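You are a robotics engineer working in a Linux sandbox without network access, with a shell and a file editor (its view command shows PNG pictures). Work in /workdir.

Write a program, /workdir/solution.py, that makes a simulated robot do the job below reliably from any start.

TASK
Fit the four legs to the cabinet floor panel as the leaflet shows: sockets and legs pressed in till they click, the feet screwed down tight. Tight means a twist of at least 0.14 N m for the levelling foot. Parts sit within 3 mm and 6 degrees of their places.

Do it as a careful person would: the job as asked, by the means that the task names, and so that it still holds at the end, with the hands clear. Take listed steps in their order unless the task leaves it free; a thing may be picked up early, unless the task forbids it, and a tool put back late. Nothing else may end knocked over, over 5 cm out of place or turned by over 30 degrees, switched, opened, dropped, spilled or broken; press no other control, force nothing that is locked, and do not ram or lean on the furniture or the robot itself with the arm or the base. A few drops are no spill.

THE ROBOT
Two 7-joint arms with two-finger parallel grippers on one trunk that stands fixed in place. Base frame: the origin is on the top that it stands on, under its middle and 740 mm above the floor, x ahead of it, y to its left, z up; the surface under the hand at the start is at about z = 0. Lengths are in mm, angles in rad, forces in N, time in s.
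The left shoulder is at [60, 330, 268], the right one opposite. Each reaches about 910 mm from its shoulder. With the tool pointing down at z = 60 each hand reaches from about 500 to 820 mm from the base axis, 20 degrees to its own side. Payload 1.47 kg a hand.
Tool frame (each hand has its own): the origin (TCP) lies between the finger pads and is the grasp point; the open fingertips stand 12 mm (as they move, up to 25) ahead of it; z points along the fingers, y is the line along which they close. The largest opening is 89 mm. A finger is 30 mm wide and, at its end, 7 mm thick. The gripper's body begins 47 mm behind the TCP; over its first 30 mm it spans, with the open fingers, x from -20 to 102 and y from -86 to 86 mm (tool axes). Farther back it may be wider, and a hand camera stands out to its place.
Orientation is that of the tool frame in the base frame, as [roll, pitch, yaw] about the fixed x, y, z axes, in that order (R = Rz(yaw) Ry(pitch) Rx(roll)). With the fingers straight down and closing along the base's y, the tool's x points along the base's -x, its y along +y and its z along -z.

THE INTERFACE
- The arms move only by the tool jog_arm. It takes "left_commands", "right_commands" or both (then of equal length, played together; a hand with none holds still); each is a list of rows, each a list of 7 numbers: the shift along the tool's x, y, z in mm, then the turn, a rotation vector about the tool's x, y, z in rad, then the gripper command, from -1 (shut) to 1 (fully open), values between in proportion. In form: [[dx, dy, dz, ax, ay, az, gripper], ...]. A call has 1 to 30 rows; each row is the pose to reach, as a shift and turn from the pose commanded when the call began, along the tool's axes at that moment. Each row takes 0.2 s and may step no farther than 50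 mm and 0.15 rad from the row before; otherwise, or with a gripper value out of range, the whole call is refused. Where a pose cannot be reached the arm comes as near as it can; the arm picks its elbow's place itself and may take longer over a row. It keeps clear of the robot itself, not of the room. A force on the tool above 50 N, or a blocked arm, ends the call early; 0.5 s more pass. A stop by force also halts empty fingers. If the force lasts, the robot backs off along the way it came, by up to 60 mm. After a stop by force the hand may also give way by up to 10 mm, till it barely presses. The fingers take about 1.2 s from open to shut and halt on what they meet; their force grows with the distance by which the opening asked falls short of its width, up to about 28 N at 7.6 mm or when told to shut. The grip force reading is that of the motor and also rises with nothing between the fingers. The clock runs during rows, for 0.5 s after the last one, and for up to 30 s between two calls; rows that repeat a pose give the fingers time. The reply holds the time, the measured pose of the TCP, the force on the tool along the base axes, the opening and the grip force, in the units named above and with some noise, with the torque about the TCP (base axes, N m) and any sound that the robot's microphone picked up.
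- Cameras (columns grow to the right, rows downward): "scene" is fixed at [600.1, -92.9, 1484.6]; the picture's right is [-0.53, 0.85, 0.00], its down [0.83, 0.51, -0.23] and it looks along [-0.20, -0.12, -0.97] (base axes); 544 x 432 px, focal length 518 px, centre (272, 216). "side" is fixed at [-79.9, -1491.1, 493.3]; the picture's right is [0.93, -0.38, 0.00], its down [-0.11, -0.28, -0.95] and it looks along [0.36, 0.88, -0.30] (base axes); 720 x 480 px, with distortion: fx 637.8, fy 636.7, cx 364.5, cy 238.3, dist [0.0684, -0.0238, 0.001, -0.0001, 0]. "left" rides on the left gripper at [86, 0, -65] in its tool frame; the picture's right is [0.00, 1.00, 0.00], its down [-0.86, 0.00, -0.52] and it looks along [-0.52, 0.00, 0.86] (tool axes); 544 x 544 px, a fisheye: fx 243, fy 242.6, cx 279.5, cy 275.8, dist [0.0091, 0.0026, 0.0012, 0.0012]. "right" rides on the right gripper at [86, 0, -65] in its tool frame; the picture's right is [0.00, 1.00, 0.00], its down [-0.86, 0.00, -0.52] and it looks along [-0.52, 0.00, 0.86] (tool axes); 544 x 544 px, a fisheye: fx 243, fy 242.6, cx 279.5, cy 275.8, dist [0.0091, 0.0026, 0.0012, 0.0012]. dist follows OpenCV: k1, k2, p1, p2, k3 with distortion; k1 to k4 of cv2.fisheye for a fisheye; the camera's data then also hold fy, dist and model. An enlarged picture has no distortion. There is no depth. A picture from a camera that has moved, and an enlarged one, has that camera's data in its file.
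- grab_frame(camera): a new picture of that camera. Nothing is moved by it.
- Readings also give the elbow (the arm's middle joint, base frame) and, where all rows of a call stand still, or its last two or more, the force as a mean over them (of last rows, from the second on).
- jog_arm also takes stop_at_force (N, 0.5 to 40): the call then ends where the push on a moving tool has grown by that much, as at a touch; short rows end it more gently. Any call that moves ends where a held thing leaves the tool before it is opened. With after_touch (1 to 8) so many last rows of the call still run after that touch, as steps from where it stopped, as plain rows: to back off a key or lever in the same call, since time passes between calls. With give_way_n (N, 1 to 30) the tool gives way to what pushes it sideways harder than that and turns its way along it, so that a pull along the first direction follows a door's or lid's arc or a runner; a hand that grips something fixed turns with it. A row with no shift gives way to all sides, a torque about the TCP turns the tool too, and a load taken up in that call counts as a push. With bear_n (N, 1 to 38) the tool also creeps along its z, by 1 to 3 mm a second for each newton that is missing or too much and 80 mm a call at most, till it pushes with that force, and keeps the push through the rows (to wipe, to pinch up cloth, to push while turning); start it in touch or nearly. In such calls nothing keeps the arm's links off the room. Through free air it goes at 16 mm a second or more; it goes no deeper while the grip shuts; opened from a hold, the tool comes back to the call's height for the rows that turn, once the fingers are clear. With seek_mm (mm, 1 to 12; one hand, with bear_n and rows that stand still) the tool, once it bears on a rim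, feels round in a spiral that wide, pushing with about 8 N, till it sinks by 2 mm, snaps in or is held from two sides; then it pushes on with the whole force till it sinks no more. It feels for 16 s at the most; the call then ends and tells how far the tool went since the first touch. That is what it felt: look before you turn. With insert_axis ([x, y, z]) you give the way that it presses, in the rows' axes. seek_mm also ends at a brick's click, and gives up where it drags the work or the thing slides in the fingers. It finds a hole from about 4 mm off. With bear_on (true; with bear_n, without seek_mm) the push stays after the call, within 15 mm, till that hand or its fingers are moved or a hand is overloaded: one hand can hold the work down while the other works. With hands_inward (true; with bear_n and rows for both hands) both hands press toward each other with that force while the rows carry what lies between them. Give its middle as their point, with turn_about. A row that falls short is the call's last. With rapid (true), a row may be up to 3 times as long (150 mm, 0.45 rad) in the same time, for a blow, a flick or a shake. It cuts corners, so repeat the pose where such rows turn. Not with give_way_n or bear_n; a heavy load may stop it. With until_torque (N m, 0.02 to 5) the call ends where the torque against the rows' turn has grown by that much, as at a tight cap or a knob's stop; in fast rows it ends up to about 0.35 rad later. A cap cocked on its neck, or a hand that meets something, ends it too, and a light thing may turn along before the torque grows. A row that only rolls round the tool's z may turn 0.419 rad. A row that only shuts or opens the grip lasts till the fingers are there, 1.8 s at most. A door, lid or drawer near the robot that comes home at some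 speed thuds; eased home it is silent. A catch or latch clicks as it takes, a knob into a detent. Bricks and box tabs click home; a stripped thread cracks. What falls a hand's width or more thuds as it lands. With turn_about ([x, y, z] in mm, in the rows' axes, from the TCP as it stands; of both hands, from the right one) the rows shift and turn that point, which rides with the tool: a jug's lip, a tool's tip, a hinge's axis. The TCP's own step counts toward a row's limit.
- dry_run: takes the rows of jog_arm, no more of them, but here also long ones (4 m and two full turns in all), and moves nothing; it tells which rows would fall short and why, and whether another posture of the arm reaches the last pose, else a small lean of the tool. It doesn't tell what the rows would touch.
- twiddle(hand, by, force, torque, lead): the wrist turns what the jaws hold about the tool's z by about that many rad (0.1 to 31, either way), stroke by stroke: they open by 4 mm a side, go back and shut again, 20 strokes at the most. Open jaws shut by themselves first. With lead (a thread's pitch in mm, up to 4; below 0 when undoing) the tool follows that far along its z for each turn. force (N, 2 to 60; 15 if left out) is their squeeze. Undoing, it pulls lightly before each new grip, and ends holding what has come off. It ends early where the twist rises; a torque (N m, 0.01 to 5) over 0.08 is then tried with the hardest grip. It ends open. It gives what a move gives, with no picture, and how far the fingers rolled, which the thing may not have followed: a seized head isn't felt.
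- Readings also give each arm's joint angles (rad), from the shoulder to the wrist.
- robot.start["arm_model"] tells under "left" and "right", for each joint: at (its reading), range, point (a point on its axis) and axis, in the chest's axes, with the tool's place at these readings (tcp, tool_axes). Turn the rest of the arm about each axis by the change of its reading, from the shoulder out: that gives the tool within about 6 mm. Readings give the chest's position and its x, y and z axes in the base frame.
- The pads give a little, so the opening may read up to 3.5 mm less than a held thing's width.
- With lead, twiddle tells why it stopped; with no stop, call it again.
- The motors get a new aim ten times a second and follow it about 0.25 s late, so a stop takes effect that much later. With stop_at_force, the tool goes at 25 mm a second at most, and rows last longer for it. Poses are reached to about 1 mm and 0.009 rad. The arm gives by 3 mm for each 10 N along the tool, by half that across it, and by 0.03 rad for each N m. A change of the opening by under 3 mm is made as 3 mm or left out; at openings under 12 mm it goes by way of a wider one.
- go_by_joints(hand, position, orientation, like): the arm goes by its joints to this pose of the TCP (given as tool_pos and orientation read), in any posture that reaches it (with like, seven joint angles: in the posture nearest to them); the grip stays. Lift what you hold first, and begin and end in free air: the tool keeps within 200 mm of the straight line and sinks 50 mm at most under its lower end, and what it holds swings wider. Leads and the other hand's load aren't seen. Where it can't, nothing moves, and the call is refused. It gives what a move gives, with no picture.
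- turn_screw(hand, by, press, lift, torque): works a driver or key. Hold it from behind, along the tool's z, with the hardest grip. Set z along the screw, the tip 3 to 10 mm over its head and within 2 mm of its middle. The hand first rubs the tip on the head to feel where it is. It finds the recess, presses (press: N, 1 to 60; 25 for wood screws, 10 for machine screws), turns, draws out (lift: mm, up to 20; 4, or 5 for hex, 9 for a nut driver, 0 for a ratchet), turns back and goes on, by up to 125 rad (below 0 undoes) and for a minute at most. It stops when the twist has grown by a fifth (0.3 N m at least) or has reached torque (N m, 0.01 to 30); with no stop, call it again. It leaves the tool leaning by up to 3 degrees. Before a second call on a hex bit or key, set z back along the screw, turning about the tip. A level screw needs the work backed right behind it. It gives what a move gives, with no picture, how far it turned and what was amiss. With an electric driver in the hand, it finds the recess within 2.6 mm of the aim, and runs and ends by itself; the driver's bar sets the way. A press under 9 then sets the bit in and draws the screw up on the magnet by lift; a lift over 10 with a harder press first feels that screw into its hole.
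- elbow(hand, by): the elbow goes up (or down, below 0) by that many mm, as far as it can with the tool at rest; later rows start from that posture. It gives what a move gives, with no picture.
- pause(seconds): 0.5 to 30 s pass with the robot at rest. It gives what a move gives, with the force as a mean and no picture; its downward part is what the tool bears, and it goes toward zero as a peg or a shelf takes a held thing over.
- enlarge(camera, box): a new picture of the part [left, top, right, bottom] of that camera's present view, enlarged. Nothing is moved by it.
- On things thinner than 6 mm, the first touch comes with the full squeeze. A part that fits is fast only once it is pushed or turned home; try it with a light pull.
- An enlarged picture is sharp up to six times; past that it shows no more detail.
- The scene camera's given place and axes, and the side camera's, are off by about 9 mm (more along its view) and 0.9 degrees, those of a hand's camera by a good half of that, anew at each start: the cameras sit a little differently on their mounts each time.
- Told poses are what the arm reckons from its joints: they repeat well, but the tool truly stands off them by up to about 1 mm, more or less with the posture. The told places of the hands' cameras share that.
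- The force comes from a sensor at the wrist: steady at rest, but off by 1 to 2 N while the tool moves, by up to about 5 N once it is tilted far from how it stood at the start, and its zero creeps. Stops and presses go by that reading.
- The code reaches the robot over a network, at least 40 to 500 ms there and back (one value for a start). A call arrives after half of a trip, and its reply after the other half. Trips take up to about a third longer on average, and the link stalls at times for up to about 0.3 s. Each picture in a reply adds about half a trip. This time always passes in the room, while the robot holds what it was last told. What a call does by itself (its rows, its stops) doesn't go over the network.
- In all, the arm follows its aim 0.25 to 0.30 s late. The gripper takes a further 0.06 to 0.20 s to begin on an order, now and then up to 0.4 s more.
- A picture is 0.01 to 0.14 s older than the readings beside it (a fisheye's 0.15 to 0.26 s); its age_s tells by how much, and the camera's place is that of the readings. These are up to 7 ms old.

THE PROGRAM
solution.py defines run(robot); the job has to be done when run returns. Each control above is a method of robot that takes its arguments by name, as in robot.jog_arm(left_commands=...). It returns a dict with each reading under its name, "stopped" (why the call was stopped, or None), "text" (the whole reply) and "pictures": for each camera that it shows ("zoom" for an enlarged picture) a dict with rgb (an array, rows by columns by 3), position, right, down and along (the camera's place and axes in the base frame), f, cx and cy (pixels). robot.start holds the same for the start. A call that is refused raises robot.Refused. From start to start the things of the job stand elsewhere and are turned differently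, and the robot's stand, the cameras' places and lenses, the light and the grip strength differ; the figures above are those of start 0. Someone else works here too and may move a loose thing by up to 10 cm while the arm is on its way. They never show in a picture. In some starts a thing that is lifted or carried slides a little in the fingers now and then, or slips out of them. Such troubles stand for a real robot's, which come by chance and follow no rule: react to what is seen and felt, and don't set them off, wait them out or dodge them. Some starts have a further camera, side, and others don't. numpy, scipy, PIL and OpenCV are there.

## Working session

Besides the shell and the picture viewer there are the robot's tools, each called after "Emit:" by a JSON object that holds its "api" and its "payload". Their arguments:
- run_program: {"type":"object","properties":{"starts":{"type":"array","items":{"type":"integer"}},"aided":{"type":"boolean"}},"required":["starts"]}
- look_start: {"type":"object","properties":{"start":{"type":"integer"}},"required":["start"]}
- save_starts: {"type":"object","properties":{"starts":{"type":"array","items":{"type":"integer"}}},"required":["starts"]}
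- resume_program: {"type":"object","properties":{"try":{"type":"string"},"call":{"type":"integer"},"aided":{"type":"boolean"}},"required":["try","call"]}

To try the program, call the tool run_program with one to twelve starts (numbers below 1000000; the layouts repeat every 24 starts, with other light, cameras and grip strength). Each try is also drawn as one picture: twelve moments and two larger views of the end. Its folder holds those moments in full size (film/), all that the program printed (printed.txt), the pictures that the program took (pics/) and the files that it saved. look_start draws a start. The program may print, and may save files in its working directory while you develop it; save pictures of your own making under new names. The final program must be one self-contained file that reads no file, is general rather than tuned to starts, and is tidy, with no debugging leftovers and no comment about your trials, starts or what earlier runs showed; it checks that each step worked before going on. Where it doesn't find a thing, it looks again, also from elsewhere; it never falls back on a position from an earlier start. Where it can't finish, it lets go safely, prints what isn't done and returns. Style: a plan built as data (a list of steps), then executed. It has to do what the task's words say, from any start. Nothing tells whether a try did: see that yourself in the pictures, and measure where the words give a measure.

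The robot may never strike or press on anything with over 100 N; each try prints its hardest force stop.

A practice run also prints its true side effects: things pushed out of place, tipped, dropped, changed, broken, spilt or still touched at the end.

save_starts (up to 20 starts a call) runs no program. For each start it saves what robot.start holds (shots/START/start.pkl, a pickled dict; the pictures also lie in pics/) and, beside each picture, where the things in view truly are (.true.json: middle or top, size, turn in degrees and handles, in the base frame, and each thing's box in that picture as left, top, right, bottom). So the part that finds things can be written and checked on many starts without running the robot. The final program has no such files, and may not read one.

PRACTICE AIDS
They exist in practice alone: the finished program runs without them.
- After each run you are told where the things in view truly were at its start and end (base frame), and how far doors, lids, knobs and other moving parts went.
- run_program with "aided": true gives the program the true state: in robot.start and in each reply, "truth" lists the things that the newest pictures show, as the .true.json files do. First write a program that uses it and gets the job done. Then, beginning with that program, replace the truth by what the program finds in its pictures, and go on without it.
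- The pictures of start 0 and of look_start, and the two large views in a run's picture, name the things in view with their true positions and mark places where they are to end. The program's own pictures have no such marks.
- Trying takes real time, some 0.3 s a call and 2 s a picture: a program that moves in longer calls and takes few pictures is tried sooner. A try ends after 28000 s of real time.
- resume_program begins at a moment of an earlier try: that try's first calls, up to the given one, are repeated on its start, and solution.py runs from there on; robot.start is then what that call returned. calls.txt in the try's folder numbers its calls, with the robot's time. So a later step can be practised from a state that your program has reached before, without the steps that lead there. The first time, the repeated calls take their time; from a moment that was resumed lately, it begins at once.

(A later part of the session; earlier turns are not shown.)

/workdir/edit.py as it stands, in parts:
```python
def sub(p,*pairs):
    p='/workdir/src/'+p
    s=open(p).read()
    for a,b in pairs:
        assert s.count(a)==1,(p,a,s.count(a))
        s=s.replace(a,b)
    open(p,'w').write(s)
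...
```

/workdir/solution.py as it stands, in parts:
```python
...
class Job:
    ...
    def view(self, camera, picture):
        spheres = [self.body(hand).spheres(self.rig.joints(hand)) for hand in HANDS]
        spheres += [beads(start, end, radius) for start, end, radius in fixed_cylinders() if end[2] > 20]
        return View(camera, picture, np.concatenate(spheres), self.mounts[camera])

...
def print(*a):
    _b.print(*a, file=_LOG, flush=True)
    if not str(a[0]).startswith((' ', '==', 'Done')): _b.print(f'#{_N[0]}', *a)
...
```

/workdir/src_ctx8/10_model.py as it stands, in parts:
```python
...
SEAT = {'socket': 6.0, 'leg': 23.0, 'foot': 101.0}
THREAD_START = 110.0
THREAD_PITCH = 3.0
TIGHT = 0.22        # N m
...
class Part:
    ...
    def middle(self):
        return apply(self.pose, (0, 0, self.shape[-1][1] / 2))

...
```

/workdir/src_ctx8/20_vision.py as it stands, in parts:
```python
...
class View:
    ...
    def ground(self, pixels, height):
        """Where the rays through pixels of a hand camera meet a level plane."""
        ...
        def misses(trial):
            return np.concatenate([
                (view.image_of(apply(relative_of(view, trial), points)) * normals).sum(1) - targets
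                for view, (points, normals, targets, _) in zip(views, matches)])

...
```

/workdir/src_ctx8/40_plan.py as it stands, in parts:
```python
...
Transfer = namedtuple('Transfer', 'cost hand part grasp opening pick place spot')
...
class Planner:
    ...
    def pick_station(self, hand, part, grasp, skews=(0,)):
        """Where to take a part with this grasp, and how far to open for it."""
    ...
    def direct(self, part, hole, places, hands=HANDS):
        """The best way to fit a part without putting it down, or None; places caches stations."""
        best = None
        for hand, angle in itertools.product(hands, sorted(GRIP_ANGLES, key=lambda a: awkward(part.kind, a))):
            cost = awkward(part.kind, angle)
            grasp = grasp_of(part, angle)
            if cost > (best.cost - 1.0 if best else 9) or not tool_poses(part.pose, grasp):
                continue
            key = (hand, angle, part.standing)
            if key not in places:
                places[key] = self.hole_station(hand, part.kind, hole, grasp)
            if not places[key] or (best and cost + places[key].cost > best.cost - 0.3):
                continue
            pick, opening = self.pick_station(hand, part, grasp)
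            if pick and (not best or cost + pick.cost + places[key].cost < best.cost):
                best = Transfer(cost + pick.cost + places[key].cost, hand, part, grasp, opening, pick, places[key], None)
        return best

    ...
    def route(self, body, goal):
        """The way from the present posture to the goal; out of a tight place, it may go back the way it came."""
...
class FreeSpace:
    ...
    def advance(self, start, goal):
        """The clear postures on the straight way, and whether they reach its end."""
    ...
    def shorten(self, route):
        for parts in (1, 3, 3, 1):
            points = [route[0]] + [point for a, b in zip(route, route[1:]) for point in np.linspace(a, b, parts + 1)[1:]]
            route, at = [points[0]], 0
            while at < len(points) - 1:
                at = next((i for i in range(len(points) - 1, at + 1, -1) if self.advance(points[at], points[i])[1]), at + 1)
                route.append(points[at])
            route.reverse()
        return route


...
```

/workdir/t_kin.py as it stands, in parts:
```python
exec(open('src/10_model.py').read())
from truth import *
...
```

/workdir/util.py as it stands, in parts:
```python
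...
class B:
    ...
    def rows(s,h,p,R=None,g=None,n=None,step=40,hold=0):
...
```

```bash
cd /workdir; python3 build.py; awk 'length>120{print FILENAME": "FNR": "length": "$0}' src/[1-6]*.py; python3 - <<'E'
import ast,re,collections
s=open('solution.py').read()
t=ast.parse(s)
names=collections.Counter(re.findall(r'[A-Za-z_]\w*',s))
for n in ast.walk(t):
    if isinstance(n,(ast.FunctionDef,ast.ClassDef)) and names[n.name]<2: print('unused def',n.name)
for n in t.body:
    if isinstance(n,ast.Assign):
        for x in ast.walk(n.targets[0]):
            if isinstance(x,ast.Name) and names[x.id]<2: print('unused const',x.id)
    if isinstance(n,(ast.Import,ast.ImportFrom)):
        for a in n.names:
            if names[a.asname or a.name]<2: print('unused import',a.name)
# unused locals / args
for f in ast.walk(t):
    if isinstance(f,ast.FunctionDef):
        st={x.id for x in ast.walk(f) if isinstance(x,ast.Name) and isinstance(x.ctx,ast.Store)}|{a.arg for a in f.args.args}
        ld={x.id for x in ast.walk(f) if isinstance(x,ast.Name) and isinstance(x.ctx,ast.Load)}
        for v in st-ld-{'_','self'}: print('unused local',f.name,v)
# attributes stored but never loaded
st={x.attr for x in ast.walk(t) if isinstance(x,ast.Attribute) and isinstance(x.ctx,ast.Store)}
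ld={x.attr for x in ast.walk(t) if isinstance(x,ast.Attribute) and isinstance(x.ctx,ast.Load)}
print(st-ld)
# undefined names
import builtins
alld={x.id for x in ast.walk(t) if isinstance(x,ast.Name) and isinstance(x.ctx,ast.Store)}|{a.arg for f in ast.walk(t) if isinstance(f,ast.arguments) for a in f.args+([f.kwarg] if f.kwarg else [])}|{n.name for n in ast.walk(t) if isinstance(n,(ast.FunctionDef,ast.ClassDef))}|{a.asname or a.name for n in ast.walk(t) if isinstance(n,(ast.Import,ast.ImportFrom)) for a in n.names}|set(dir(builtins))|{h.name for h in ast.walk(t) if isinstance(h,ast.ExceptHandler)}
print('undefined',{x.id for x in ast.walk(t) if isinstance(x,ast.Name)}-alld)
E
grep -n -i "truth\|start [0-9]\|trial\|debug\|open(" solution.py; sed -n 265,287p src/40_plan.py
```

```text
src/30_parts.py: 53: 124:         return (cover & known).sum() / whole, patch[inside].mean(), patch[around].sum() / (around.sum() + 1), inside, window
src/30_parts.py: 107: 121:                     options.append((gain[rows[best], columns[best]], kind, rest, view.ground(pixel, middle[2])[:2], yaw))
src/40_plan.py: 177: 123:         for play, slant, cost in ((10, False, 0), (4.5, False, 0.6), (6, True, 1)) if skews == (0,) else ((25, False, 0),):
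src/40_plan.py: 232: 121:                 best = Transfer(cost + pick.cost + places[key].cost, hand, part, grasp, opening, pick, places[key], None)
src/40_plan.py: 524: 121:             points = [route[0]] + [point for a, b in zip(route, route[1:]) for point in np.linspace(a, b, parts + 1)[1:]]
src/40_plan.py: 527: 124:                 at = next((i for i in range(len(points) - 1, at + 1, -1) if self.advance(points[at], points[i])[1]), at + 1)
unused def run
unused const THREAD_START
{'white'}
undefined set()
732:        def misses(trial):
734:                (view.image_of(apply(relative_of(view, trial), points)) * normals).sum(1) - targets
        """The best station to be rid of a load: on a free spot, or where it came from; or None."""
        spots = [spot for point in self.spots(part, [hand]) for rest in {0, part.rest}
                 for spot in self.resting_options(part.kind, rest, point)]
        places = [(self.put_station(hand, part, grasp, spot), spot) for spot in spots + [part.pose]]
        return min(((place.cost + 2 * (spot is part.pose) - spot[2, 2], place) for place, spot in places if place),
                   key=lambda option: option[0], default=(0, None))[1]

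    def by_stop(self, part, hole=None, places=None):
        """The best way to move a part to where it can be taken for a hole, or to any free spot; or None."""
        picks = []
        for skews in ((0,), (-0.35, 0.35), (-0.7, 0.7))[:1 if part.standing else 3]:
            for hand, angle in itertools.product(HANDS, GRIP_ANGLES):
                grasp = grasp_of(part, angle)
                pick, opening = self.pick_station(hand, part, grasp, skews)
                if pick:
                    picks.append((pick.cost + (1 + pick.pose[2, 2]), hand, grasp, opening, pick))
            if picks:
                break
        picks.sort(key=lambda option: option[0])
        target = part.middle if hole is None else self.scene.hole_pose(hole)[:3, 3]
        finishers = [hand for (hand, *_), place in (places or {}).items() if place]
        finisher = min(finishers or HANDS, key=lambda hand: length(target - shoulder(hand)))
        # A part that cannot be set upright in one go is first laid on its side.
```

```bash
cd /workdir; python3 - <<'E'
from edit import *
sub('10_model.py',("THREAD_START = 110.0\n",""))
sub('20_vision.py',("def misses(trial):","def misses(guess):"),("relative_of(view, trial)","relative_of(view, guess)"))
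sub('30_parts.py',
("""        return (cover & known).sum() / whole, patch[inside].mean(), patch[around].sum() / (around.sum() + 1), inside, window
""","""        spill = patch[around].sum() / (around.sum() + 1)
        return (cover & known).sum() / whole, patch[inside].mean(), spill, inside, window
"""),
("""                    options.append((gain[rows[best], columns[best]], kind, rest, view.ground(pixel, middle[2])[:2], yaw))
""","""                    xy = view.ground(pixel, middle[2])[:2]
                    options.append((gain[rows[best], columns[best]], kind, rest, xy, yaw))
"""))
sub('40_plan.py',
("""        for play, slant, cost in ((10, False, 0), (4.5, False, 0.6), (6, True, 1)) if skews == (0,) else ((25, False, 0),):
""","""        approaches = ((10, False, 0), (4.5, False, 0.6), (6, True, 1)) if skews == (0,) else ((25, False, 0),)
        for play, slant, cost in approaches:
"""),
("""            if not places[key] or (best and cost + places[key].cost > best.cost - 0.3):
                continue
            pick, opening = self.pick_station(hand, part, grasp)
            if pick and (not best or cost + pick.cost + places[key].cost < best.cost):
                best = Transfer(cost + pick.cost + places[key].cost, hand, part, grasp, opening, pick, places[key], None)
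""","""            place = places[key]
            if not place or (best and cost + place.cost > best.cost - 0.3):
                continue
            pick, opening = self.pick_station(hand, part, grasp)
            if pick and (not best or cost + pick.cost + place.cost < best.cost):
                best = Transfer(cost + pick.cost + place.cost, hand, part, grasp, opening, pick, place, None)
"""),
("""        for parts in (1, 3, 3, 1):
            points = [route[0]] + [point for a, b in zip(route, route[1:]) for point in np.linspace(a, b, parts + 1)[1:]]
""","""        for cuts in (2, 4, 4, 2):
            points = [route[0]] + [point for a, b in zip(route, route[1:]) for point in np.linspace(a, b, cuts)[1:]]
"""),
("""                at = next((i for i in range(len(points) - 1, at + 1, -1) if self.advance(points[at], points[i])[1]), at + 1)
""","""                beyond = range(len(points) - 1, at + 1, -1)
                at = next((i for i in beyond if self.advance(points[at], points[i])[1]), at + 1)
"""))
E
grep -n THREAD_START *.py src/*.py | grep -v "^solution"; python3 build.py; awk 'length>120' solution.py; python3 -c "import solution"; tail -5 solution.py; grep -n "^# ---" solution.py; ls runs | tail -5; cat src/90_dev.py | head -50
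```

```text
            for last_step in STAND_DOWN:
                carry_out(job, last_step)
            print('Not done:', '; '.join(step.text for step in PLAN[number:]))
            return
        print('Done:', step.text)
19:# ---------------------------------------------------------------- the things
65:# ------------------------------------------------------------------ geometry
161:# ----------------------------------------------------------------- the robot
380:# ----------------------------------------------------------------- the scene
499:# ------------------------------------------------------------------ pictures
636:# ------------------------------------------------- outlines and their fitting
748:# ----------------------------------------------- the bench, leaflet and panel
878:# ----------------------------------------------------------- the loose parts
1045:# ------------------------------------------------------------------ planning
1603:# -------------------------------------------------------------- the controls
1687:# ------------------------------------------------------------------- the job
035_start82
036_start77
036_start81
036_start83
036_start84
# ---- development logging only
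import time as _time
np.set_printoptions(suppress=True, linewidth=220, precision=2)
_T0 = _time.time()
import builtins as _b
_LOG = open('log.txt', 'w')
def print(*a):
    _b.print(*a, file=_LOG, flush=True)
    if not str(a[0]).startswith((' ', '==', 'Done')): _b.print(f'#{_N[0]}', *a)
_N = [0, 0]
_KIND = {'corner socket': 'socket', 'threaded leg': 'leg', 'levelling foot': 'foot'}
_TRUTH = [None]
_call = Rig.call
def _logged(self, name, **k):
    t = _time.time(); _N[0] += 1
    hand = k.get('hand') or ('left' if 'left_commands' in k else 'right' if 'right_commands' in k else None)
    try:
        r = _call(self, name, **k)
    except Setback as e:
        print(f'  #{_N[0]} {name} REFUSED', e, k); raise
    if 'truth' in r: _TRUTH[0] = r['truth']
    if name == 'grab_frame':
        _N[1] += 1; print(f'  #{_N[0]} pic {_N[1]} {k["camera"]}')
    elif hand:
        o = {a: b for a, b in k.items() if a in ('stop_at_force', 'bear_n', 'seek_mm', 'by', 'torque')}
        p = self.pose(hand)
        line = f'  #{_N[0]} t{r["t"]:.0f} {name[:3]} {hand[0]} {p[:3,3].round(1)} tilt{np.degrees(np.arccos(np.clip(-p[2,2],-1,1))):.0f} w{self.width(hand)} F{r[hand+"_force"]} {o or ""}'
        if name == 'twiddle': line += f' q{self.joints(hand)}'
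        if name == 'go_by_joints':
            line += f' q{self.joints(hand)} dq{np.abs(self.joints(hand)-k["like"]).max():.2f} dp{length(p[:3,3]-k["position"]):.1f}'
        for key in r:
            if key in ('heard', 'fingers rolled', 'strokes') or 'since the first' in key: line += f' {key[-14:]}={r[key]}'
        if r['stopped']: line += ' STOP ' + str(r['stopped'])[:130].replace('the force on the tool changed by as much as was asked', 'touch').split('; the commanded')[0]
        print(line)
    elif r.get('heard'): print('  heard', r['heard'])
    return r
Rig.call = _logged
def _wrap(owner, name, show):
    f = owner[name] if isinstance(owner, dict) else getattr(owner, name)
    def g(*a, **k):
        t = _time.time(); r = f(*a, **k); s = show(r, *a, **k)
        if s: print(f'    {name} ({_time.time()-t:.1f}s)', s)
        return r
    if isinstance(owner, dict): owner[name] = g
    else: setattr(owner, name, g)
def _flat(p): return f'({p[0,3]:.1f},{p[1,3]:.1f},{np.degrees(yaw_of(p)):.1f})'
def _part(p):
    s = f'{p.kind[0]}{p.rest}({p.middle[0]:.0f},{p.middle[1]:.0f}' + ('' if p.standing else f',{np.degrees(yaw_of(p.pose)):.0f}') + f')r{p.distance:.0f}'
    things = [t for t in _TRUTH[0] or [] if t['name'] in _KIND]
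    if things:
```

Emit:
{"api": "run_program", "payload": {"starts": [108,109,110,111,112,113,114,115,116,117,118,119], "aided": false}}

```text
start 108: the program ran to its end; ended at 1017 s after 446 calls; force stops 0; side effects: none; picture: runs/037_start108/film.png
truly, at the start (base frame, mm): cabinet floor panel middle [389.0, -229.0, 9.0], turned -41.0 degrees; corner socket middle [85.0, -63.0, 22.0], turned 88.0 degrees; threaded leg middle [304.0, 85.0, 16.0], turned -140.0 degrees; levelling foot middle [151.0, 13.0, 20.0], turned 151.0 degrees; corner socket middle [792.0, -403.0, 22.0], turned -86.0 degrees; threaded leg middle [336.0, -545.0, 16.0], turned 3.0 degrees; levelling foot middle [748.0, -266.0, 20.0], turned 146.0 degrees; corner socket middle [110.0, 96.0, 22.0], turned -32.0 degrees; threaded leg middle [231.0, 123.0, 16.0], turned -131.0 degrees; levelling foot middle [15.0, -154.0, 20.0], turned -175.0 degrees; corner socket middle [560.0, -539.0, 22.0], turned 11.0 degrees; threaded leg middle [659.0, -454.0, 16.0], turned -40.0 degrees; levelling foot middle [744.0, -540.0, 20.0], turned 144.0 degrees; leaflet middle [620.0, 46.0, 133.0], turned -41.0 degrees
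truly, at the end (base frame, mm): cabinet floor panel middle [389.0, -229.0, 9.0], turned -41.0 degrees; corner socket middle [201.0, -177.0, 28.0], turned 96.0 degrees; threaded leg middle [201.0, -177.0, 76.0], turned -44.0 degrees; levelling foot middle [201.0, -177.0, 121.0], turned 33.0 degrees; corner socket middle [576.0, -281.0, 28.0], turned 49.0 degrees; threaded leg middle [464.0, -409.0, 76.0], turned -33.0 degrees; levelling foot middle [576.0, -281.0, 121.0], turned 152.0 degrees; corner socket middle [314.0, -50.0, 28.0], turned -76.0 degrees; threaded leg middle [314.0, -50.0, 76.0], turned -22.0 degrees; levelling foot middle [314.0, -50.0, 121.0], turned 110.0 degrees; corner socket middle [464.0, -409.0, 28.0], turned 24.0 degrees; threaded leg middle [576.0, -281.0, 76.0], turned -60.0 degrees; levelling foot middle [464.0, -409.0, 121.0], turned 72.0 degrees; carpenter pencil middle [345.0, 414.0, 4.0], turned -59.0 degrees
Done: find the panel
Done: calibrate the left camera
Done: calibrate the right camera
Done: find the parts
Done: press in socket 1
Done: press in socket 2
Done: press in socket 3
Done: press in socket 4
Done: press in leg 1
Done: press in leg 2
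Done: press in leg 3
Done: press in leg 4
Done: screw down foot 1
screw down foot 2: the fingers did not get round the foot
Done: screw down foot 2
Done: screw down foot 3
Done: screw down foot 4
Done: take the hands away

start 109: the program ran to its end; ended at 1093 s after 462 calls; force stops 0; side effects: none; picture: runs/037_start109/film.png
truly, at the start (base frame, mm): cabinet floor panel middle [411.0, 396.0, 9.0], turned -35.0 degrees; corner socket middle [622.0, 612.0, 22.0], turned 66.0 degrees; threaded leg middle [748.0, 423.0, 16.0], turned -94.0 degrees; levelling foot middle [808.0, 307.0, 20.0], turned 48.0 degrees; corner socket middle [127.0, 202.0, 22.0], turned 150.0 degrees; threaded leg middle [299.0, 137.0, 16.0], turned -76.0 degrees; levelling foot middle [350.0, -198.0, 20.0], turned -10.0 degrees; corner socket middle [823.0, 521.0, 22.0], turned -72.0 degrees; threaded leg middle [637.0, 221.0, 16.0], turned 40.0 degrees; levelling foot middle [663.0, 487.0, 20.0], turned 59.0 degrees; corner socket middle [111.0, 76.0, 22.0], turned 31.0 degrees; threaded leg middle [260.0, -46.0, 16.0], turned 87.0 degrees; levelling foot middle [137.0, -55.0, 20.0], turned -135.0 degrees; leaflet middle [671.0, 28.0, 133.0], turned -142.0 degrees
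truly, at the end (base frame, mm): cabinet floor panel middle [412.0, 397.0, 9.0], turned -36.0 degrees; corner socket middle [319.0, 568.0, 28.0], turned 118.0 degrees; threaded leg middle [604.0, 364.0, 76.0], turned 36.0 degrees; levelling foot middle [319.0, 568.0, 121.0], turned 161.0 degrees; corner socket middle [220.0, 430.0, 28.0], turned -147.0 degrees; threaded leg middle [319.0, 568.0, 76.0], turned 45.0 degrees; levelling foot middle [505.0, 226.0, 121.0], turned 53.0 degrees; corner socket middle [604.0, 364.0, 28.0], turned 177.0 degrees; threaded leg middle [505.0, 226.0, 76.0], turned 22.0 degrees; levelling foot middle [604.0, 364.0, 121.0], turned 8.0 degrees; corner socket middle [505.0, 226.0, 28.0], turned 12.0 degrees; threaded leg middle [220.0, 430.0, 76.0], turned -72.0 degrees; levelling foot middle [220.0, 430.0, 121.0], turned -47.0 degrees; tape measure middle [338.0, -427.0, 17.0], turned -110.0 degrees
Done: find the panel
Done: calibrate the left camera
Done: calibrate the right camera
Done: find the parts
Done: press in socket 1
Done: press in socket 2
Done: press in socket 3
Done: press in socket 4
Done: press in leg 1
Done: press in leg 2
Done: press in leg 3
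Done: press in leg 4
Done: screw down foot 1
screw down foot 2: the foot has to be taken in another way
Done: screw down foot 2
Done: screw down foot 3
screw down foot 4: the foot has to be taken in another way
Done: screw down foot 4
Done: take the hands away

start 110: the program ran to its end; ended at 1015 s after 408 calls; force stops 0; side effects: none; picture: runs/037_start110/film.png
truly, at the start (base frame, mm): cabinet floor panel middle [339.0, 56.0, 9.0], turned -92.0 degrees; corner socket middle [149.0, 455.0, 22.0], turned 148.0 degrees; threaded leg middle [388.0, 382.0, 16.0], turned 8.0 degrees; levelling foot middle [248.0, 338.0, 20.0], turned -104.0 degrees; corner socket middle [211.0, -325.0, 22.0], turned 162.0 degrees; threaded leg middle [367.0, -403.0, 16.0], turned -37.0 degrees; levelling foot middle [227.0, -237.0, 20.0], turned 88.0 degrees; corner socket middle [433.0, 528.0, 22.0], turned -44.0 degrees; threaded leg middle [616.0, 367.0, 16.0], turned 60.0 degrees; levelling foot middle [275.0, 462.0, 20.0], turned 106.0 degrees; corner socket middle [487.0, -300.0, 22.0], turned -104.0 degrees; threaded leg middle [190.0, -437.0, 16.0], turned -107.0 degrees; levelling foot middle [391.0, -243.0, 20.0], turned -118.0 degrees; leaflet middle [621.0, 31.0, 133.0], turned -87.0 degrees
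truly, at the end (base frame, mm): cabinet floor panel middle [339.0, 56.0, 9.0], turned -92.0 degrees; corner socket middle [261.0, 234.0, 28.0], turned 84.0 degrees; threaded leg middle [261.0, 234.0, 76.0], turned -34.0 degrees; levelling foot middle [261.0, 234.0, 121.0], turned -147.0 degrees; corner socket middle [247.0, -115.0, 28.0], turned 84.0 degrees; threaded leg middle [416.0, -122.0, 76.0], turned 25.0 degrees; levelling foot middle [247.0, -115.0, 121.0], turned 88.0 degrees; corner socket middle [431.0, 228.0, 28.0], turned -86.0 degrees; threaded leg middle [431.0, 228.0, 76.0], turned -95.0 degrees; levelling foot middle [431.0, 228.0, 121.0], turned 27.0 degrees; corner socket middle [416.0, -122.0, 28.0], turned -88.0 degrees; threaded leg middle [247.0, -115.0, 76.0], turned 38.0 degrees; levelling foot middle [416.0, -122.0, 121.0], turned -136.0 degrees
Done: find the panel
Done: calibrate the left camera
Done: calibrate the right camera
Done: find the parts
Done: press in socket 1
Done: press in socket 2
Done: press in socket 3
Done: press in socket 4
Done: press in leg 1
Done: press in leg 2
Done: press in leg 3
Done: press in leg 4
Done: screw down foot 1
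Done: screw down foot 2
Done: screw down foot 3
Done: screw down foot 4
Done: take the hands away

start 111: the program ran to its end; ended at 1362 s after 516 calls; force stops 0; side effects: none; picture: runs/037_start111/film.png
truly, at the start (base frame, mm): cabinet floor panel middle [371.0, -337.0, 9.0], turned 38.0 degrees; corner socket middle [209.0, -113.0, 22.0], turned -137.0 degrees; threaded leg middle [289.0, -34.0, 16.0], turned -95.0 degrees; levelling foot middle [60.0, 87.0, 20.0], turned 140.0 degrees; corner socket middle [599.0, -535.0, 22.0], turned -9.0 degrees; threaded leg middle [763.0, -515.0, 16.0], turned -42.0 degrees; levelling foot middle [672.0, -604.0, 20.0], turned 65.0 degrees; corner socket middle [7.0, -208.0, 22.0], turned -4.0 degrees; threaded leg middle [173.0, 181.0, 16.0], turned 1.0 degrees; levelling foot middle [163.0, 3.0, 20.0], turned -51.0 degrees; corner socket middle [642.0, -441.0, 22.0], turned -75.0 degrees; threaded leg middle [486.0, -549.0, 16.0], turned -49.0 degrees; levelling foot middle [906.0, -319.0, 20.0], turned -142.0 degrees; leaflet middle [539.0, 20.0, 133.0], turned -48.0 degrees
truly, at the end (base frame, mm): cabinet floor panel middle [372.0, -339.0, 9.0], turned 38.0 degrees; corner socket middle [458.0, -164.0, 28.0], turned -119.0 degrees; threaded leg middle [458.0, -164.0, 76.0], turned -151.0 degrees; levelling foot middle [181.0, -379.0, 121.0], turned -3.0 degrees; corner socket middle [286.0, -513.0, 28.0], turned -33.0 degrees; threaded leg middle [562.0, -299.0, 76.0], turned -107.0 degrees; levelling foot middle [286.0, -513.0, 121.0], turned 55.0 degrees; corner socket middle [181.0, -379.0, 28.0], turned 0.0 degrees; threaded leg middle [181.0, -379.0, 76.0], turned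 14.0 degrees; levelling foot middle [458.0, -164.0, 121.0], turned -54.0 degrees; corner socket middle [562.0, -299.0, 28.0], turned -59.0 degrees; threaded leg middle [286.0, -513.0, 76.0], turned -47.0 degrees; levelling foot middle [562.0, -299.0, 121.0], turned -86.0 degrees; carpenter pencil middle [345.0, 414.0, 4.0], turned -59.0 degrees; leaflet middle [539.0, 20.0, 133.0], turned -48.0 degrees
Done: find the panel
Done: calibrate the left camera
Done: calibrate the right camera
Done: find the parts
Done: press in socket 1
Done: press in socket 2
Done: press in socket 3
Done: press in socket 4
Done: press in leg 1
Done: press in leg 2
Done: press in leg 3
press in leg 4: the leg has to be taken in another way
Done: press in leg 4
Done: screw down foot 1
Done: screw down foot 2
Done: screw down foot 3
screw down foot 4: the fingers did not get round the foot
Done: screw down foot 4
Done: take the hands away

start 112: the program ran to its end; ended at 955 s after 404 calls; force stops 0; side effects: none; picture: runs/037_start112/film.png
truly, at the start (base frame, mm): cabinet floor panel middle [366.0, -249.0, 9.0], turned -90.0 degrees; corner socket middle [235.0, 111.0, 22.0], turned -122.0 degrees; threaded leg middle [384.0, 246.0, 16.0], turned 26.0 degrees; levelling foot middle [436.0, 59.0, 20.0], turned -115.0 degrees; corner socket middle [226.0, -535.0, 22.0], turned 149.0 degrees; threaded leg middle [350.0, -601.0, 16.0], turned -30.0 degrees; levelling foot middle [250.0, -721.0, 20.0], turned -102.0 degrees; corner socket middle [324.0, 104.0, 22.0], turned -79.0 degrees; threaded leg middle [146.0, -12.0, 16.0], turned 39.0 degrees; levelling foot middle [565.0, 185.0, 20.0], turned 128.0 degrees; corner socket middle [244.0, -628.0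, 22.0], turned -101.0 degrees; threaded leg middle [553.0, -603.0, 16.0], turned 167.0 degrees; levelling foot middle [105.0, -650.0, 20.0], turned 62.0 degrees; leaflet middle [624.0, -163.0, 133.0], turned -89.0 degrees
truly, at the end (base frame, mm): cabinet floor panel middle [366.0, -250.0, 9.0], turned -90.0 degrees; corner socket middle [282.0, -74.0, 28.0], turned -140.0 degrees; threaded leg middle [452.0, -75.0, 76.0], turned -125.0 degrees; levelling foot middle [452.0, -75.0, 121.0], turned -113.0 degrees; corner socket middle [281.0, -424.0, 28.0], turned 175.0 degrees; threaded leg middle [281.0, -424.0, 76.0], turned -38.0 degrees; levelling foot middle [451.0, -425.0, 121.0], turned -43.0 degrees; corner socket middle [452.0, -75.0, 28.0], turned -110.0 degrees; threaded leg middle [282.0, -74.0, 76.0], turned 42.0 degrees; levelling foot middle [282.0, -74.0, 121.0], turned 103.0 degrees; corner socket middle [451.0, -425.0, 28.0], turned -118.0 degrees; threaded leg middle [451.0, -425.0, 76.0], turned -69.0 degrees; levelling foot middle [281.0, -424.0, 121.0], turned 137.0 degrees
Done: find the panel
Done: calibrate the left camera
Done: calibrate the right camera
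Done: find the parts
Done: press in socket 1
Done: press in socket 2
Done: press in socket 3
Done: press in socket 4
Done: press in leg 1
Done: press in leg 2
Done: press in leg 3
Done: press in leg 4
Done: screw down foot 1
Done: screw down foot 2
Done: screw down foot 3
Done: screw down foot 4
Done: take the hands away

start 113: the program ran to its end; ended at 955 s after 414 calls; force stops 0; side effects: none; picture: runs/037_start113/film.png
truly, at the start (base frame, mm): cabinet floor panel middle [356.0, 95.0, 9.0], turned -90.0 degrees; corner socket middle [267.0, 441.0, 22.0], turned 11.0 degrees; threaded leg middle [609.0, 533.0, 16.0], turned 35.0 degrees; levelling foot middle [437.0, 411.0, 20.0], turned -107.0 degrees; corner socket middle [163.0, -234.0, 22.0], turned -96.0 degrees; threaded leg middle [504.0, -318.0, 16.0], turned -74.0 degrees; levelling foot middle [107.0, -41.0, 20.0], turned 137.0 degrees; corner socket middle [239.0, 527.0, 22.0], turned -175.0 degrees; threaded leg middle [424.0, 505.0, 16.0], turned 18.0 degrees; levelling foot middle [252.0, 610.0, 20.0], turned -166.0 degrees; corner socket middle [324.0, -433.0, 22.0], turned 159.0 degrees; threaded leg middle [307.0, -229.0, 16.0], turned 90.0 degrees; levelling foot middle [402.0, -276.0, 20.0], turned -164.0 degrees; leaflet middle [642.0, 199.0, 133.0], turned -101.0 degrees
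truly, at the end (base frame, mm): cabinet floor panel middle [357.0, 95.0, 9.0], turned -90.0 degrees; corner socket middle [272.0, 270.0, 28.0], turned -18.0 degrees; threaded leg middle [442.0, 270.0, 76.0], turned 57.0 degrees; levelling foot middle [442.0, 270.0, 121.0], turned -122.0 degrees; corner socket middle [272.0, -80.0, 28.0], turned -144.0 degrees; threaded leg middle [442.0, -80.0, 76.0], turned -18.0 degrees; levelling foot middle [272.0, -80.0, 121.0], turned 50.0 degrees; corner socket middle [442.0, 270.0, 28.0], turned 126.0 degrees; threaded leg middle [272.0, 270.0, 76.0], turned -35.0 degrees; levelling foot middle [272.0, 270.0, 121.0], turned 121.0 degrees; corner socket middle [442.0, -80.0, 28.0], turned -158.0 degrees; threaded leg middle [272.0, -80.0, 76.0], turned -20.0 degrees; levelling foot middle [442.0, -80.0, 121.0], turned -145.0 degrees
Done: find the panel
Done: calibrate the left camera
Done: calibrate the right camera
Done: find the parts
Done: press in socket 1
Done: press in socket 2
Done: press in socket 3
Done: press in socket 4
Done: press in leg 1
Done: press in leg 2
Done: press in leg 3
Done: press in leg 4
Done: screw down foot 1
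Done: screw down foot 2
Done: screw down foot 3
Done: screw down foot 4
Done: take the hands away

start 114: the program ran to its end; ended at 1000 s after 409 calls; force stops 0; side effects: none; picture: runs/037_start114/film.png
truly, at the start (base frame, mm): cabinet floor panel middle [340.0, 50.0, 9.0], turned -90.0 degrees; corner socket middle [302.0, 351.0, 22.0], turned 99.0 degrees; threaded leg middle [516.0, 453.0, 16.0], turned -27.0 degrees; levelling foot middle [92.0, 200.0, 20.0], turned -161.0 degrees; corner socket middle [349.0, -424.0, 22.0], turned -75.0 degrees; threaded leg middle [138.0, -171.0, 16.0], turned -119.0 degrees; levelling foot middle [301.0, -248.0, 20.0], turned -150.0 degrees; corner socket middle [306.0, 536.0, 22.0], turned 45.0 degrees; threaded leg middle [567.0, 365.0, 16.0], turned -18.0 degrees; levelling foot middle [401.0, 411.0, 20.0], turned 71.0 degrees; corner socket middle [571.0, -277.0, 22.0], turned 175.0 degrees; threaded leg middle [518.0, -155.0, 16.0], turned 73.0 degrees; levelling foot middle [525.0, -388.0, 20.0], turned 160.0 degrees; leaflet middle [688.0, 20.0, 133.0], turned -82.0 degrees
truly, at the end (base frame, mm): cabinet floor panel middle [340.0, 51.0, 9.0], turned -90.0 degrees; corner socket middle [255.0, 226.0, 28.0], turned -159.0 degrees; threaded leg middle [255.0, 226.0, 76.0], turned -38.0 degrees; levelling foot middle [255.0, 226.0, 121.0], turned -116.0 degrees; corner socket middle [254.0, -124.0, 28.0], turned 41.0 degrees; threaded leg middle [254.0, -124.0, 76.0], turned -54.0 degrees; levelling foot middle [254.0, -124.0, 121.0], turned -142.0 degrees; corner socket middle [425.0, 225.0, 28.0], turned -18.0 degrees; threaded leg middle [425.0, 225.0, 76.0], turned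 34.0 degrees; levelling foot middle [425.0, 225.0, 121.0], turned 53.0 degrees; corner socket middle [424.0, -125.0, 28.0], turned -152.0 degrees; threaded leg middle [424.0, -125.0, 76.0], turned 29.0 degrees; levelling foot middle [424.0, -125.0, 121.0], turned -169.0 degrees
Done: find the panel
Done: calibrate the left camera
Done: calibrate the right camera
Done: find the parts
Done: press in socket 1
Done: press in socket 2
Done: press in socket 3
Done: press in socket 4
Done: press in leg 1
Done: press in leg 2
Done: press in leg 3
Done: press in leg 4
Done: screw down foot 1
Done: screw down foot 2
Done: screw down foot 3
Done: screw down foot 4
Done: take the hands away

start 115: the program ran to its end; ended at 985 s after 425 calls; force stops 0; side effects: none; picture: runs/037_start115/film.png
truly, at the start (base frame, mm): cabinet floor panel middle [359.0, 108.0, 9.0], turned -89.0 degrees; corner socket middle [89.0, 216.0, 22.0], turned 88.0 degrees; threaded leg middle [451.0, 611.0, 16.0], turned 173.0 degrees; levelling foot middle [482.0, 411.0, 20.0], turned 81.0 degrees; corner socket middle [129.0, 50.0, 22.0], turned -146.0 degrees; threaded leg middle [422.0, -280.0, 16.0], turned -77.0 degrees; levelling foot middle [200.0, -286.0, 20.0], turned -54.0 degrees; corner socket middle [178.0, 587.0, 22.0], turned -27.0 degrees; threaded leg middle [194.0, 466.0, 16.0], turned 97.0 degrees; levelling foot middle [338.0, 486.0, 20.0], turned -22.0 degrees; corner socket middle [92.0, -165.0, 22.0], turned -126.0 degrees; threaded leg middle [339.0, -245.0, 16.0], turned 58.0 degrees; levelling foot middle [544.0, -295.0, 20.0], turned -5.0 degrees; leaflet middle [655.0, 173.0, 133.0], turned -94.0 degrees
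truly, at the end (base frame, mm): cabinet floor panel middle [360.0, 108.0, 9.0], turned -89.0 degrees; corner socket middle [273.0, 282.0, 28.0], turned 122.0 degrees; threaded leg middle [443.0, 284.0, 76.0], turned 33.0 degrees; levelling foot middle [443.0, 284.0, 121.0], turned 53.0 degrees; corner socket middle [447.0, -66.0, 28.0], turned 175.0 degrees; threaded leg middle [447.0, -66.0, 76.0], turned 28.0 degrees; levelling foot middle [277.0, -68.0, 121.0], turned 25.0 degrees; corner socket middle [443.0, 284.0, 28.0], turned -132.0 degrees; threaded leg middle [273.0, 282.0, 76.0], turned -49.0 degrees; levelling foot middle [273.0, 282.0, 121.0], turned -99.0 degrees; corner socket middle [277.0, -68.0, 28.0], turned -137.0 degrees; threaded leg middle [277.0, -68.0, 76.0], turned -40.0 degrees; levelling foot middle [447.0, -66.0, 121.0], turned 10.0 degrees
Done: find the panel
Done: calibrate the left camera
Done: calibrate the right camera
Done: find the parts
Done: press in socket 1
press in socket 2: the fingers did not get round the socket
Done: press in socket 2
Done: press in socket 3
Done: press in socket 4
Done: press in leg 1
Done: press in leg 2
Done: press in leg 3
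Done: press in leg 4
Done: screw down foot 1
Done: screw down foot 2
Done: screw down foot 3
Done: screw down foot 4
Done: take the hands away

start 116: the program ran to its end; ended at 977 s after 427 calls; force stops 0; side effects: none; picture: runs/037_start116/film.png
truly, at the start (base frame, mm): cabinet floor panel middle [409.0, 314.0, 9.0], turned 134.0 degrees; corner socket middle [614.0, 512.0, 22.0], turned -68.0 degrees; threaded leg middle [689.0, 342.0, 16.0], turned -127.0 degrees; levelling foot middle [500.0, 578.0, 20.0], turned -160.0 degrees; corner socket middle [90.0, -47.0, 22.0], turned 112.0 degrees; threaded leg middle [182.0, 77.0, 16.0], turned 32.0 degrees; levelling foot middle [404.0, -148.0, 20.0], turned 80.0 degrees; corner socket middle [584.0, 417.0, 22.0], turned -125.0 degrees; threaded leg middle [817.0, 411.0, 16.0], turned 123.0 degrees; levelling foot middle [721.0, 568.0, 20.0], turned 104.0 degrees; corner socket middle [59.0, 92.0, 22.0], turned -35.0 degrees; threaded leg middle [228.0, -77.0, 16.0], turned 64.0 degrees; levelling foot middle [374.0, -28.0, 20.0], turned -71.0 degrees; leaflet middle [693.0, 36.0, 133.0], turned -128.0 degrees
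truly, at the end (base frame, mm): cabinet floor panel middle [374.0, 308.0, 9.0], turned 124.0 degrees; corner socket middle [347.0, 501.0, 28.0], turned -51.0 degrees; threaded leg middle [541.0, 210.0, 76.0], turned 40.0 degrees; levelling foot middle [347.0, 501.0, 121.0], turned -175.0 degrees; corner socket middle [400.0, 115.0, 28.0], turned 111.0 degrees; threaded leg middle [206.0, 406.0, 76.0], turned -45.0 degrees; levelling foot middle [400.0, 115.0, 121.0], turned 103.0 degrees; corner socket middle [541.0, 210.0, 28.0], turned -157.0 degrees; threaded leg middle [347.0, 501.0, 76.0], turned 37.0 degrees; levelling foot middle [541.0, 210.0, 121.0], turned 47.0 degrees; corner socket middle [206.0, 406.0, 28.0], turned -78.0 degrees; threaded leg middle [400.0, 115.0, 76.0], turned -44.0 degrees; levelling foot middle [206.0, 406.0, 121.0], turned -49.0 degrees; tape measure middle [338.0, -427.0, 17.0], turned -110.0 degrees
Done: find the panel
Done: calibrate the left camera
Done: calibrate the right camera
Done: find the parts
press in socket 1: the fingers did not get round the socket
Done: press in socket 1
Done: press in socket 2
Done: press in socket 3
Done: press in socket 4
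Done: press in leg 1
Done: press in leg 2
Done: press in leg 3
Done: press in leg 4
Done: screw down foot 1
Done: screw down foot 2
Done: screw down foot 3
Done: screw down foot 4
Done: take the hands away

start 117: the program ran to its end; ended at 1052 s after 468 calls; force stops 0; side effects: none; picture: runs/037_start117/film.png
truly, at the start (base frame, mm): cabinet floor panel middle [361.0, -255.0, 9.0], turned -91.0 degrees; corner socket middle [257.0, 118.0, 22.0], turned -47.0 degrees; threaded leg middle [107.0, 207.0, 16.0], turned 32.0 degrees; levelling foot middle [357.0, 31.0, 20.0], turned 99.0 degrees; corner socket middle [150.0, -699.0, 22.0], turned -149.0 degrees; threaded leg middle [380.0, -750.0, 16.0], turned -86.0 degrees; levelling foot middle [459.0, -543.0, 20.0], turned -13.0 degrees; corner socket middle [104.0, -52.0, 22.0], turned -115.0 degrees; threaded leg middle [430.0, 151.0, 16.0], turned 108.0 degrees; levelling foot middle [612.0, 58.0, 20.0], turned -171.0 degrees; corner socket middle [248.0, -544.0, 22.0], turned 94.0 degrees; threaded leg middle [445.0, -630.0, 16.0], turned -162.0 degrees; levelling foot middle [131.0, -593.0, 20.0], turned -85.0 degrees
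truly, at the end (base frame, mm): cabinet floor panel middle [362.0, -255.0, 9.0], turned -91.0 degrees; corner socket middle [451.0, -82.0, 28.0], turned -88.0 degrees; threaded leg middle [281.0, -78.0, 76.0], turned 96.0 degrees; levelling foot middle [281.0, -78.0, 121.0], turned 112.0 degrees; corner socket middle [443.0, -432.0, 28.0], turned -62.0 degrees; threaded leg middle [273.0, -428.0, 76.0], turned -136.0 degrees; levelling foot middle [443.0, -432.0, 121.0], turned 48.0 degrees; corner socket middle [281.0, -78.0, 28.0], turned -148.0 degrees; threaded leg middle [451.0, -82.0, 76.0], turned 52.0 degrees; levelling foot middle [451.0, -82.0, 121.0], turned 143.0 degrees; corner socket middle [273.0, -428.0, 28.0], turned 147.0 degrees; threaded leg middle [443.0, -432.0, 76.0], turned -54.0 degrees; levelling foot middle [273.0, -428.0, 121.0], turned -41.0 degrees
Done: find the panel
Done: calibrate the left camera
Done: calibrate the right camera
Done: find the parts
Done: press in socket 1
Done: press in socket 2
Done: press in socket 3
Done: press in socket 4
press in leg 1: the leg has to be taken in another way
Done: press in leg 1
press in leg 2: a leg has slipped out of the right hand
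Done: press in leg 2
Done: press in leg 3
Done: press in leg 4
screw down foot 1: a foot has slipped out of the left hand
Done: screw down foot 1
Done: screw down foot 2
Done: screw down foot 3
Done: screw down foot 4
Done: take the hands away

start 118: the program ran to its end; ended at 1173 s after 528 calls; force stops 0; side effects: none; picture: runs/037_start118/film.png
truly, at the start (base frame, mm): cabinet floor panel middle [439.0, 123.0, 9.0], turned 88.0 degrees; corner socket middle [865.0, 13.0, 22.0], turned -37.0 degrees; threaded leg middle [624.0, -133.0, 16.0], turned -126.0 degrees; levelling foot middle [663.0, 39.0, 20.0], turned 32.0 degrees; corner socket middle [-118.0, 13.0, 22.0], turned 178.0 degrees; threaded leg middle [172.0, 279.0, 16.0], turned -176.0 degrees; levelling foot middle [232.0, -109.0, 20.0], turned -14.0 degrees; corner socket middle [645.0, 172.0, 22.0], turned 147.0 degrees; threaded leg middle [884.0, -90.0, 16.0], turned 93.0 degrees; levelling foot middle [738.0, -202.0, 20.0], turned -133.0 degrees; corner socket middle [71.0, 145.0, 22.0], turned 78.0 degrees; threaded leg middle [163.0, -171.0, 16.0], turned -90.0 degrees; levelling foot middle [130.0, -16.0, 20.0], turned -3.0 degrees; leaflet middle [413.0, -333.0, 133.0], turned 178.0 degrees; carpenter pencil middle [899.0, -387.0, 4.0], turned 166.0 degrees
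truly, at the end (base frame, mm): cabinet floor panel middle [404.0, 138.0, 9.0], turned 78.0 degrees; corner socket middle [450.0, -51.0, 28.0], turned 19.0 degrees; threaded leg middle [284.0, -15.0, 76.0], turned 56.0 degrees; levelling foot middle [524.0, 291.0, 121.0], turned 36.0 degrees; corner socket middle [358.0, 327.0, 28.0], turned -51.0 degrees; threaded leg middle [358.0, 327.0, 76.0], turned 24.0 degrees; levelling foot middle [284.0, -15.0, 121.0], turned -11.0 degrees; corner socket middle [524.0, 291.0, 28.0], turned 135.0 degrees; threaded leg middle [524.0, 291.0, 76.0], turned -78.0 degrees; levelling foot middle [450.0, -51.0, 121.0], turned -144.0 degrees; corner socket middle [284.0, -15.0, 28.0], turned 63.0 degrees; threaded leg middle [450.0, -51.0, 76.0], turned 45.0 degrees; levelling foot middle [358.0, 327.0, 121.0], turned 1.0 degrees; leaflet middle [413.0, -333.0, 133.0], turned 178.0 degrees; carpenter pencil middle [899.0, -387.0, 4.0], turned 166.0 degrees
Done: find the panel
Done: calibrate the left camera
Done: calibrate the right camera
Done: find the parts
press in socket 1: the socket has to be taken in another way
Done: press in socket 1
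Done: press in socket 2
Done: press in socket 3
press in socket 4: the fingers did not get round the socket
Done: press in socket 4
press in leg 1: the leg has to be taken in another way
Done: press in leg 1
Done: press in leg 2
Done: press in leg 3
press in leg 4: the leg has to be taken in another way
Done: press in leg 4
Done: screw down foot 1
Done: screw down foot 2
Done: screw down foot 3
Done: screw down foot 4
Done: take the hands away

start 119: the program ran to its end; ended at 940 s after 416 calls; force stops 0; side effects: none; picture: runs/037_start119/film.png
truly, at the start (base frame, mm): cabinet floor panel middle [304.0, -263.0, 9.0], turned -82.0 degrees; corner socket middle [342.0, 80.0, 22.0], turned -92.0 degrees; threaded leg middle [523.0, -194.0, 53.0], turned 69.0 degrees; levelling foot middle [377.0, 173.0, 20.0], turned -178.0 degrees; corner socket middle [364.0, -589.0, 22.0], turned 120.0 degrees; threaded leg middle [512.0, -523.0, 16.0], turned -157.0 degrees; levelling foot middle [72.0, -564.0, 20.0], turned 167.0 degrees; corner socket middle [239.0, 97.0, 22.0], turned -115.0 degrees; threaded leg middle [510.0, -72.0, 16.0], turned -78.0 degrees; levelling foot middle [546.0, 98.0, 20.0], turned 178.0 degrees; corner socket middle [531.0, -632.0, 22.0], turned 166.0 degrees; threaded leg middle [458.0, -740.0, 16.0], turned 125.0 degrees; levelling foot middle [279.0, -716.0, 20.0], turned -112.0 degrees; leaflet middle [674.0, -166.0, 133.0], turned -93.0 degrees
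truly, at the end (base frame, mm): cabinet floor panel middle [304.0, -263.0, 9.0], turned -82.0 degrees; corner socket middle [364.0, -78.0, 28.0], turned -105.0 degrees; threaded leg middle [196.0, -101.0, 76.0], turned 174.0 degrees; levelling foot middle [196.0, -101.0, 121.0], turned 101.0 degrees; corner socket middle [243.0, -447.0, 28.0], turned 126.0 degrees; threaded leg middle [411.0, -425.0, 76.0], turned -26.0 degrees; levelling foot middle [243.0, -447.0, 121.0], turned -136.0 degrees; corner socket middle [196.0, -101.0, 28.0], turned -153.0 degrees; threaded leg middle [364.0, -78.0, 76.0], turned 20.0 degrees; levelling foot middle [364.0, -78.0, 121.0], turned 88.0 degrees; corner socket middle [411.0, -425.0, 28.0], turned -157.0 degrees; threaded leg middle [243.0, -447.0, 76.0], turned -54.0 degrees; levelling foot middle [411.0, -425.0, 121.0], turned -56.0 degrees
Done: find the panel
Done: calibrate the left camera
Done: calibrate the right camera
Done: find the parts
Done: press in socket 1
Done: press in socket 2
Done: press in socket 3
Done: press in socket 4
Done: press in leg 1
Done: press in leg 2
Done: press in leg 3
Done: press in leg 4
Done: screw down foot 1
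Done: screw down foot 2
Done: screw down foot 3
Done: screw down foot 4
Done: take the hands away
```

View /workdir/runs/037_start118/film.png

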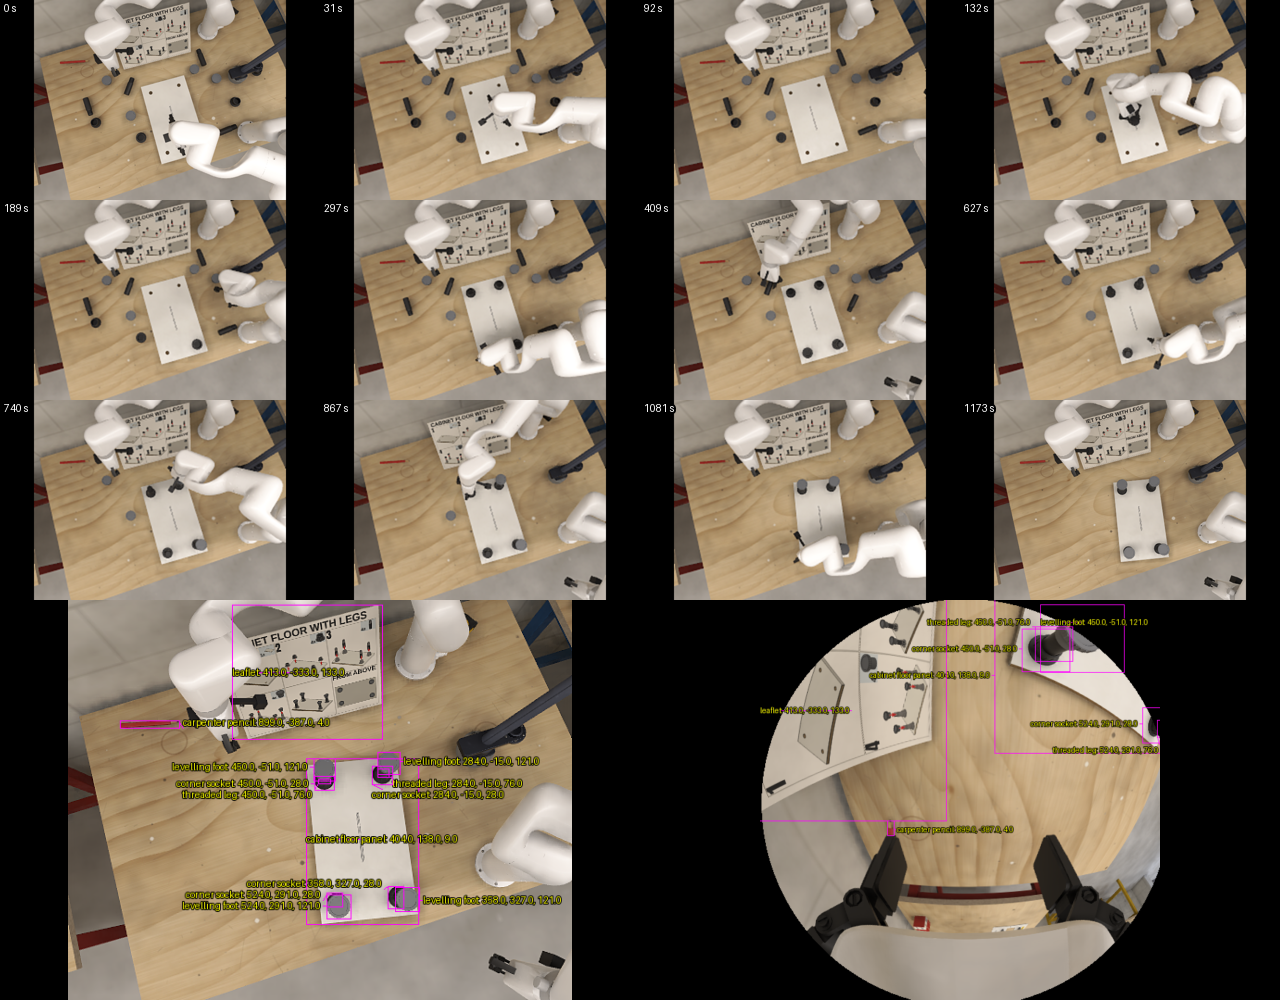

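```bash
cd /workdir; ls runs/037_start118 runs/037_start118/film; ls runs/037_start118/pics | wc -l; head -30 runs/037_start118/calls.txt | cut -c1-220; ls runs | grep -E "start(22|46|70|94|20|44|68)$"; cat dg.py
```

```text
runs/037_start118:
calls.txt
film
film.png
pics
printed.txt
solution.py

runs/037_start118/film:
00_0s.png
01_31s.png
02_92s.png
03_132s.png
04_189s.png
05_297s.png
06_409s.png
07_627s.png
08_740s.png
09_867s.png
10_1081s.png
11_1173s.png
142
1 2.1 s jog_arm
2 2.9 s jog_arm
3 3.9 s pause
4 4.0 s grab_frame
5 5.8 s jog_arm
6 6.8 s pause
7 6.9 s grab_frame
8 8.7 s jog_arm
9 9.8 s pause
10 9.8 s grab_frame
11 11.7 s jog_arm
12 12.7 s pause
13 12.7 s grab_frame
14 15.7 s go_by_joints
15 17.8 s go_by_joints
16 18.8 s pause
17 18.9 s grab_frame
18 23.4 s go_by_joints
19 24.4 s pause
20 24.5 s grab_frame
21 26.7 s go_by_joints
22 27.7 s pause
23 27.8 s grab_frame
24 31.0 s go_by_joints
25 32.1 s pause
26 32.1 s grab_frame
27 34.1 s go_by_joints
28 35.1 s pause
29 35.2 s grab_frame
30 38.3 s go_by_joints
019_start20
019_start22
020_start22
021_start22
022_start44
022_start46
023_start68
024_start68
025_start68
026_start68
027_start68
028_start68
029_start68
030_start68
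034_start94
import sys,glob,re,os
for a in sys.argv[1:]:
  for run in sorted(glob.glob(f'runs/{a}*')):
    L=open(run+('/log.txt' if os.path.exists(run+'/log.txt') else '/printed.txt')).read().split('\n'); out=[]; seat=[]; last=None; nref=0; call=''
    for l in L:
        m=re.match(r'  (#\d+) ',l)
        if m: call=m.group(1)
        if 'seat_error' in l: seat.append('/'.join(l.split()[2::2]))
        elif l and not l.startswith((' ','==','Done')):
            if l!=last: out.append(f'{call} {l[:150]}')
            last=l
        elif 'REFUSED' in l: nref+=1
        elif 'STOP' in l and 'touch' not in l and 'rose to the torque' not in l: out.append(re.sub(r' q\[.*?\]','',l)[:260])
        elif 'seek_mm' in l: out.append(l[:170])
        elif 'heard' in l and 'heard=snap' not in l: out.append(re.sub(r' q\[.*?\]','',l)[:200])
        elif 'find_hold' in l:
            m=re.search(r' d \[(.*?)\] tilt (\S+) sup (\S+)',l); d=[float(x) for x in m.group(1).split()]
            if float(m.group(3))<0.55 or (max(map(abs,d))>3 or abs(float(m.group(2)))>3): out.append(call+l[:150])
    n=sum('Done' in l for l in L); v=sum('visit' in l for l in L); b=sum("'bear_n': 10}" in l for l in L); sp=sum('spot [' in l for l in L)
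    print(f'## {run[5:]} done {n}/17 {call} visits {v} stops {sp} softbear {b} refused {nref} seat',' '.join(seat))
    for o in out[:25]: print('   ',o)
```

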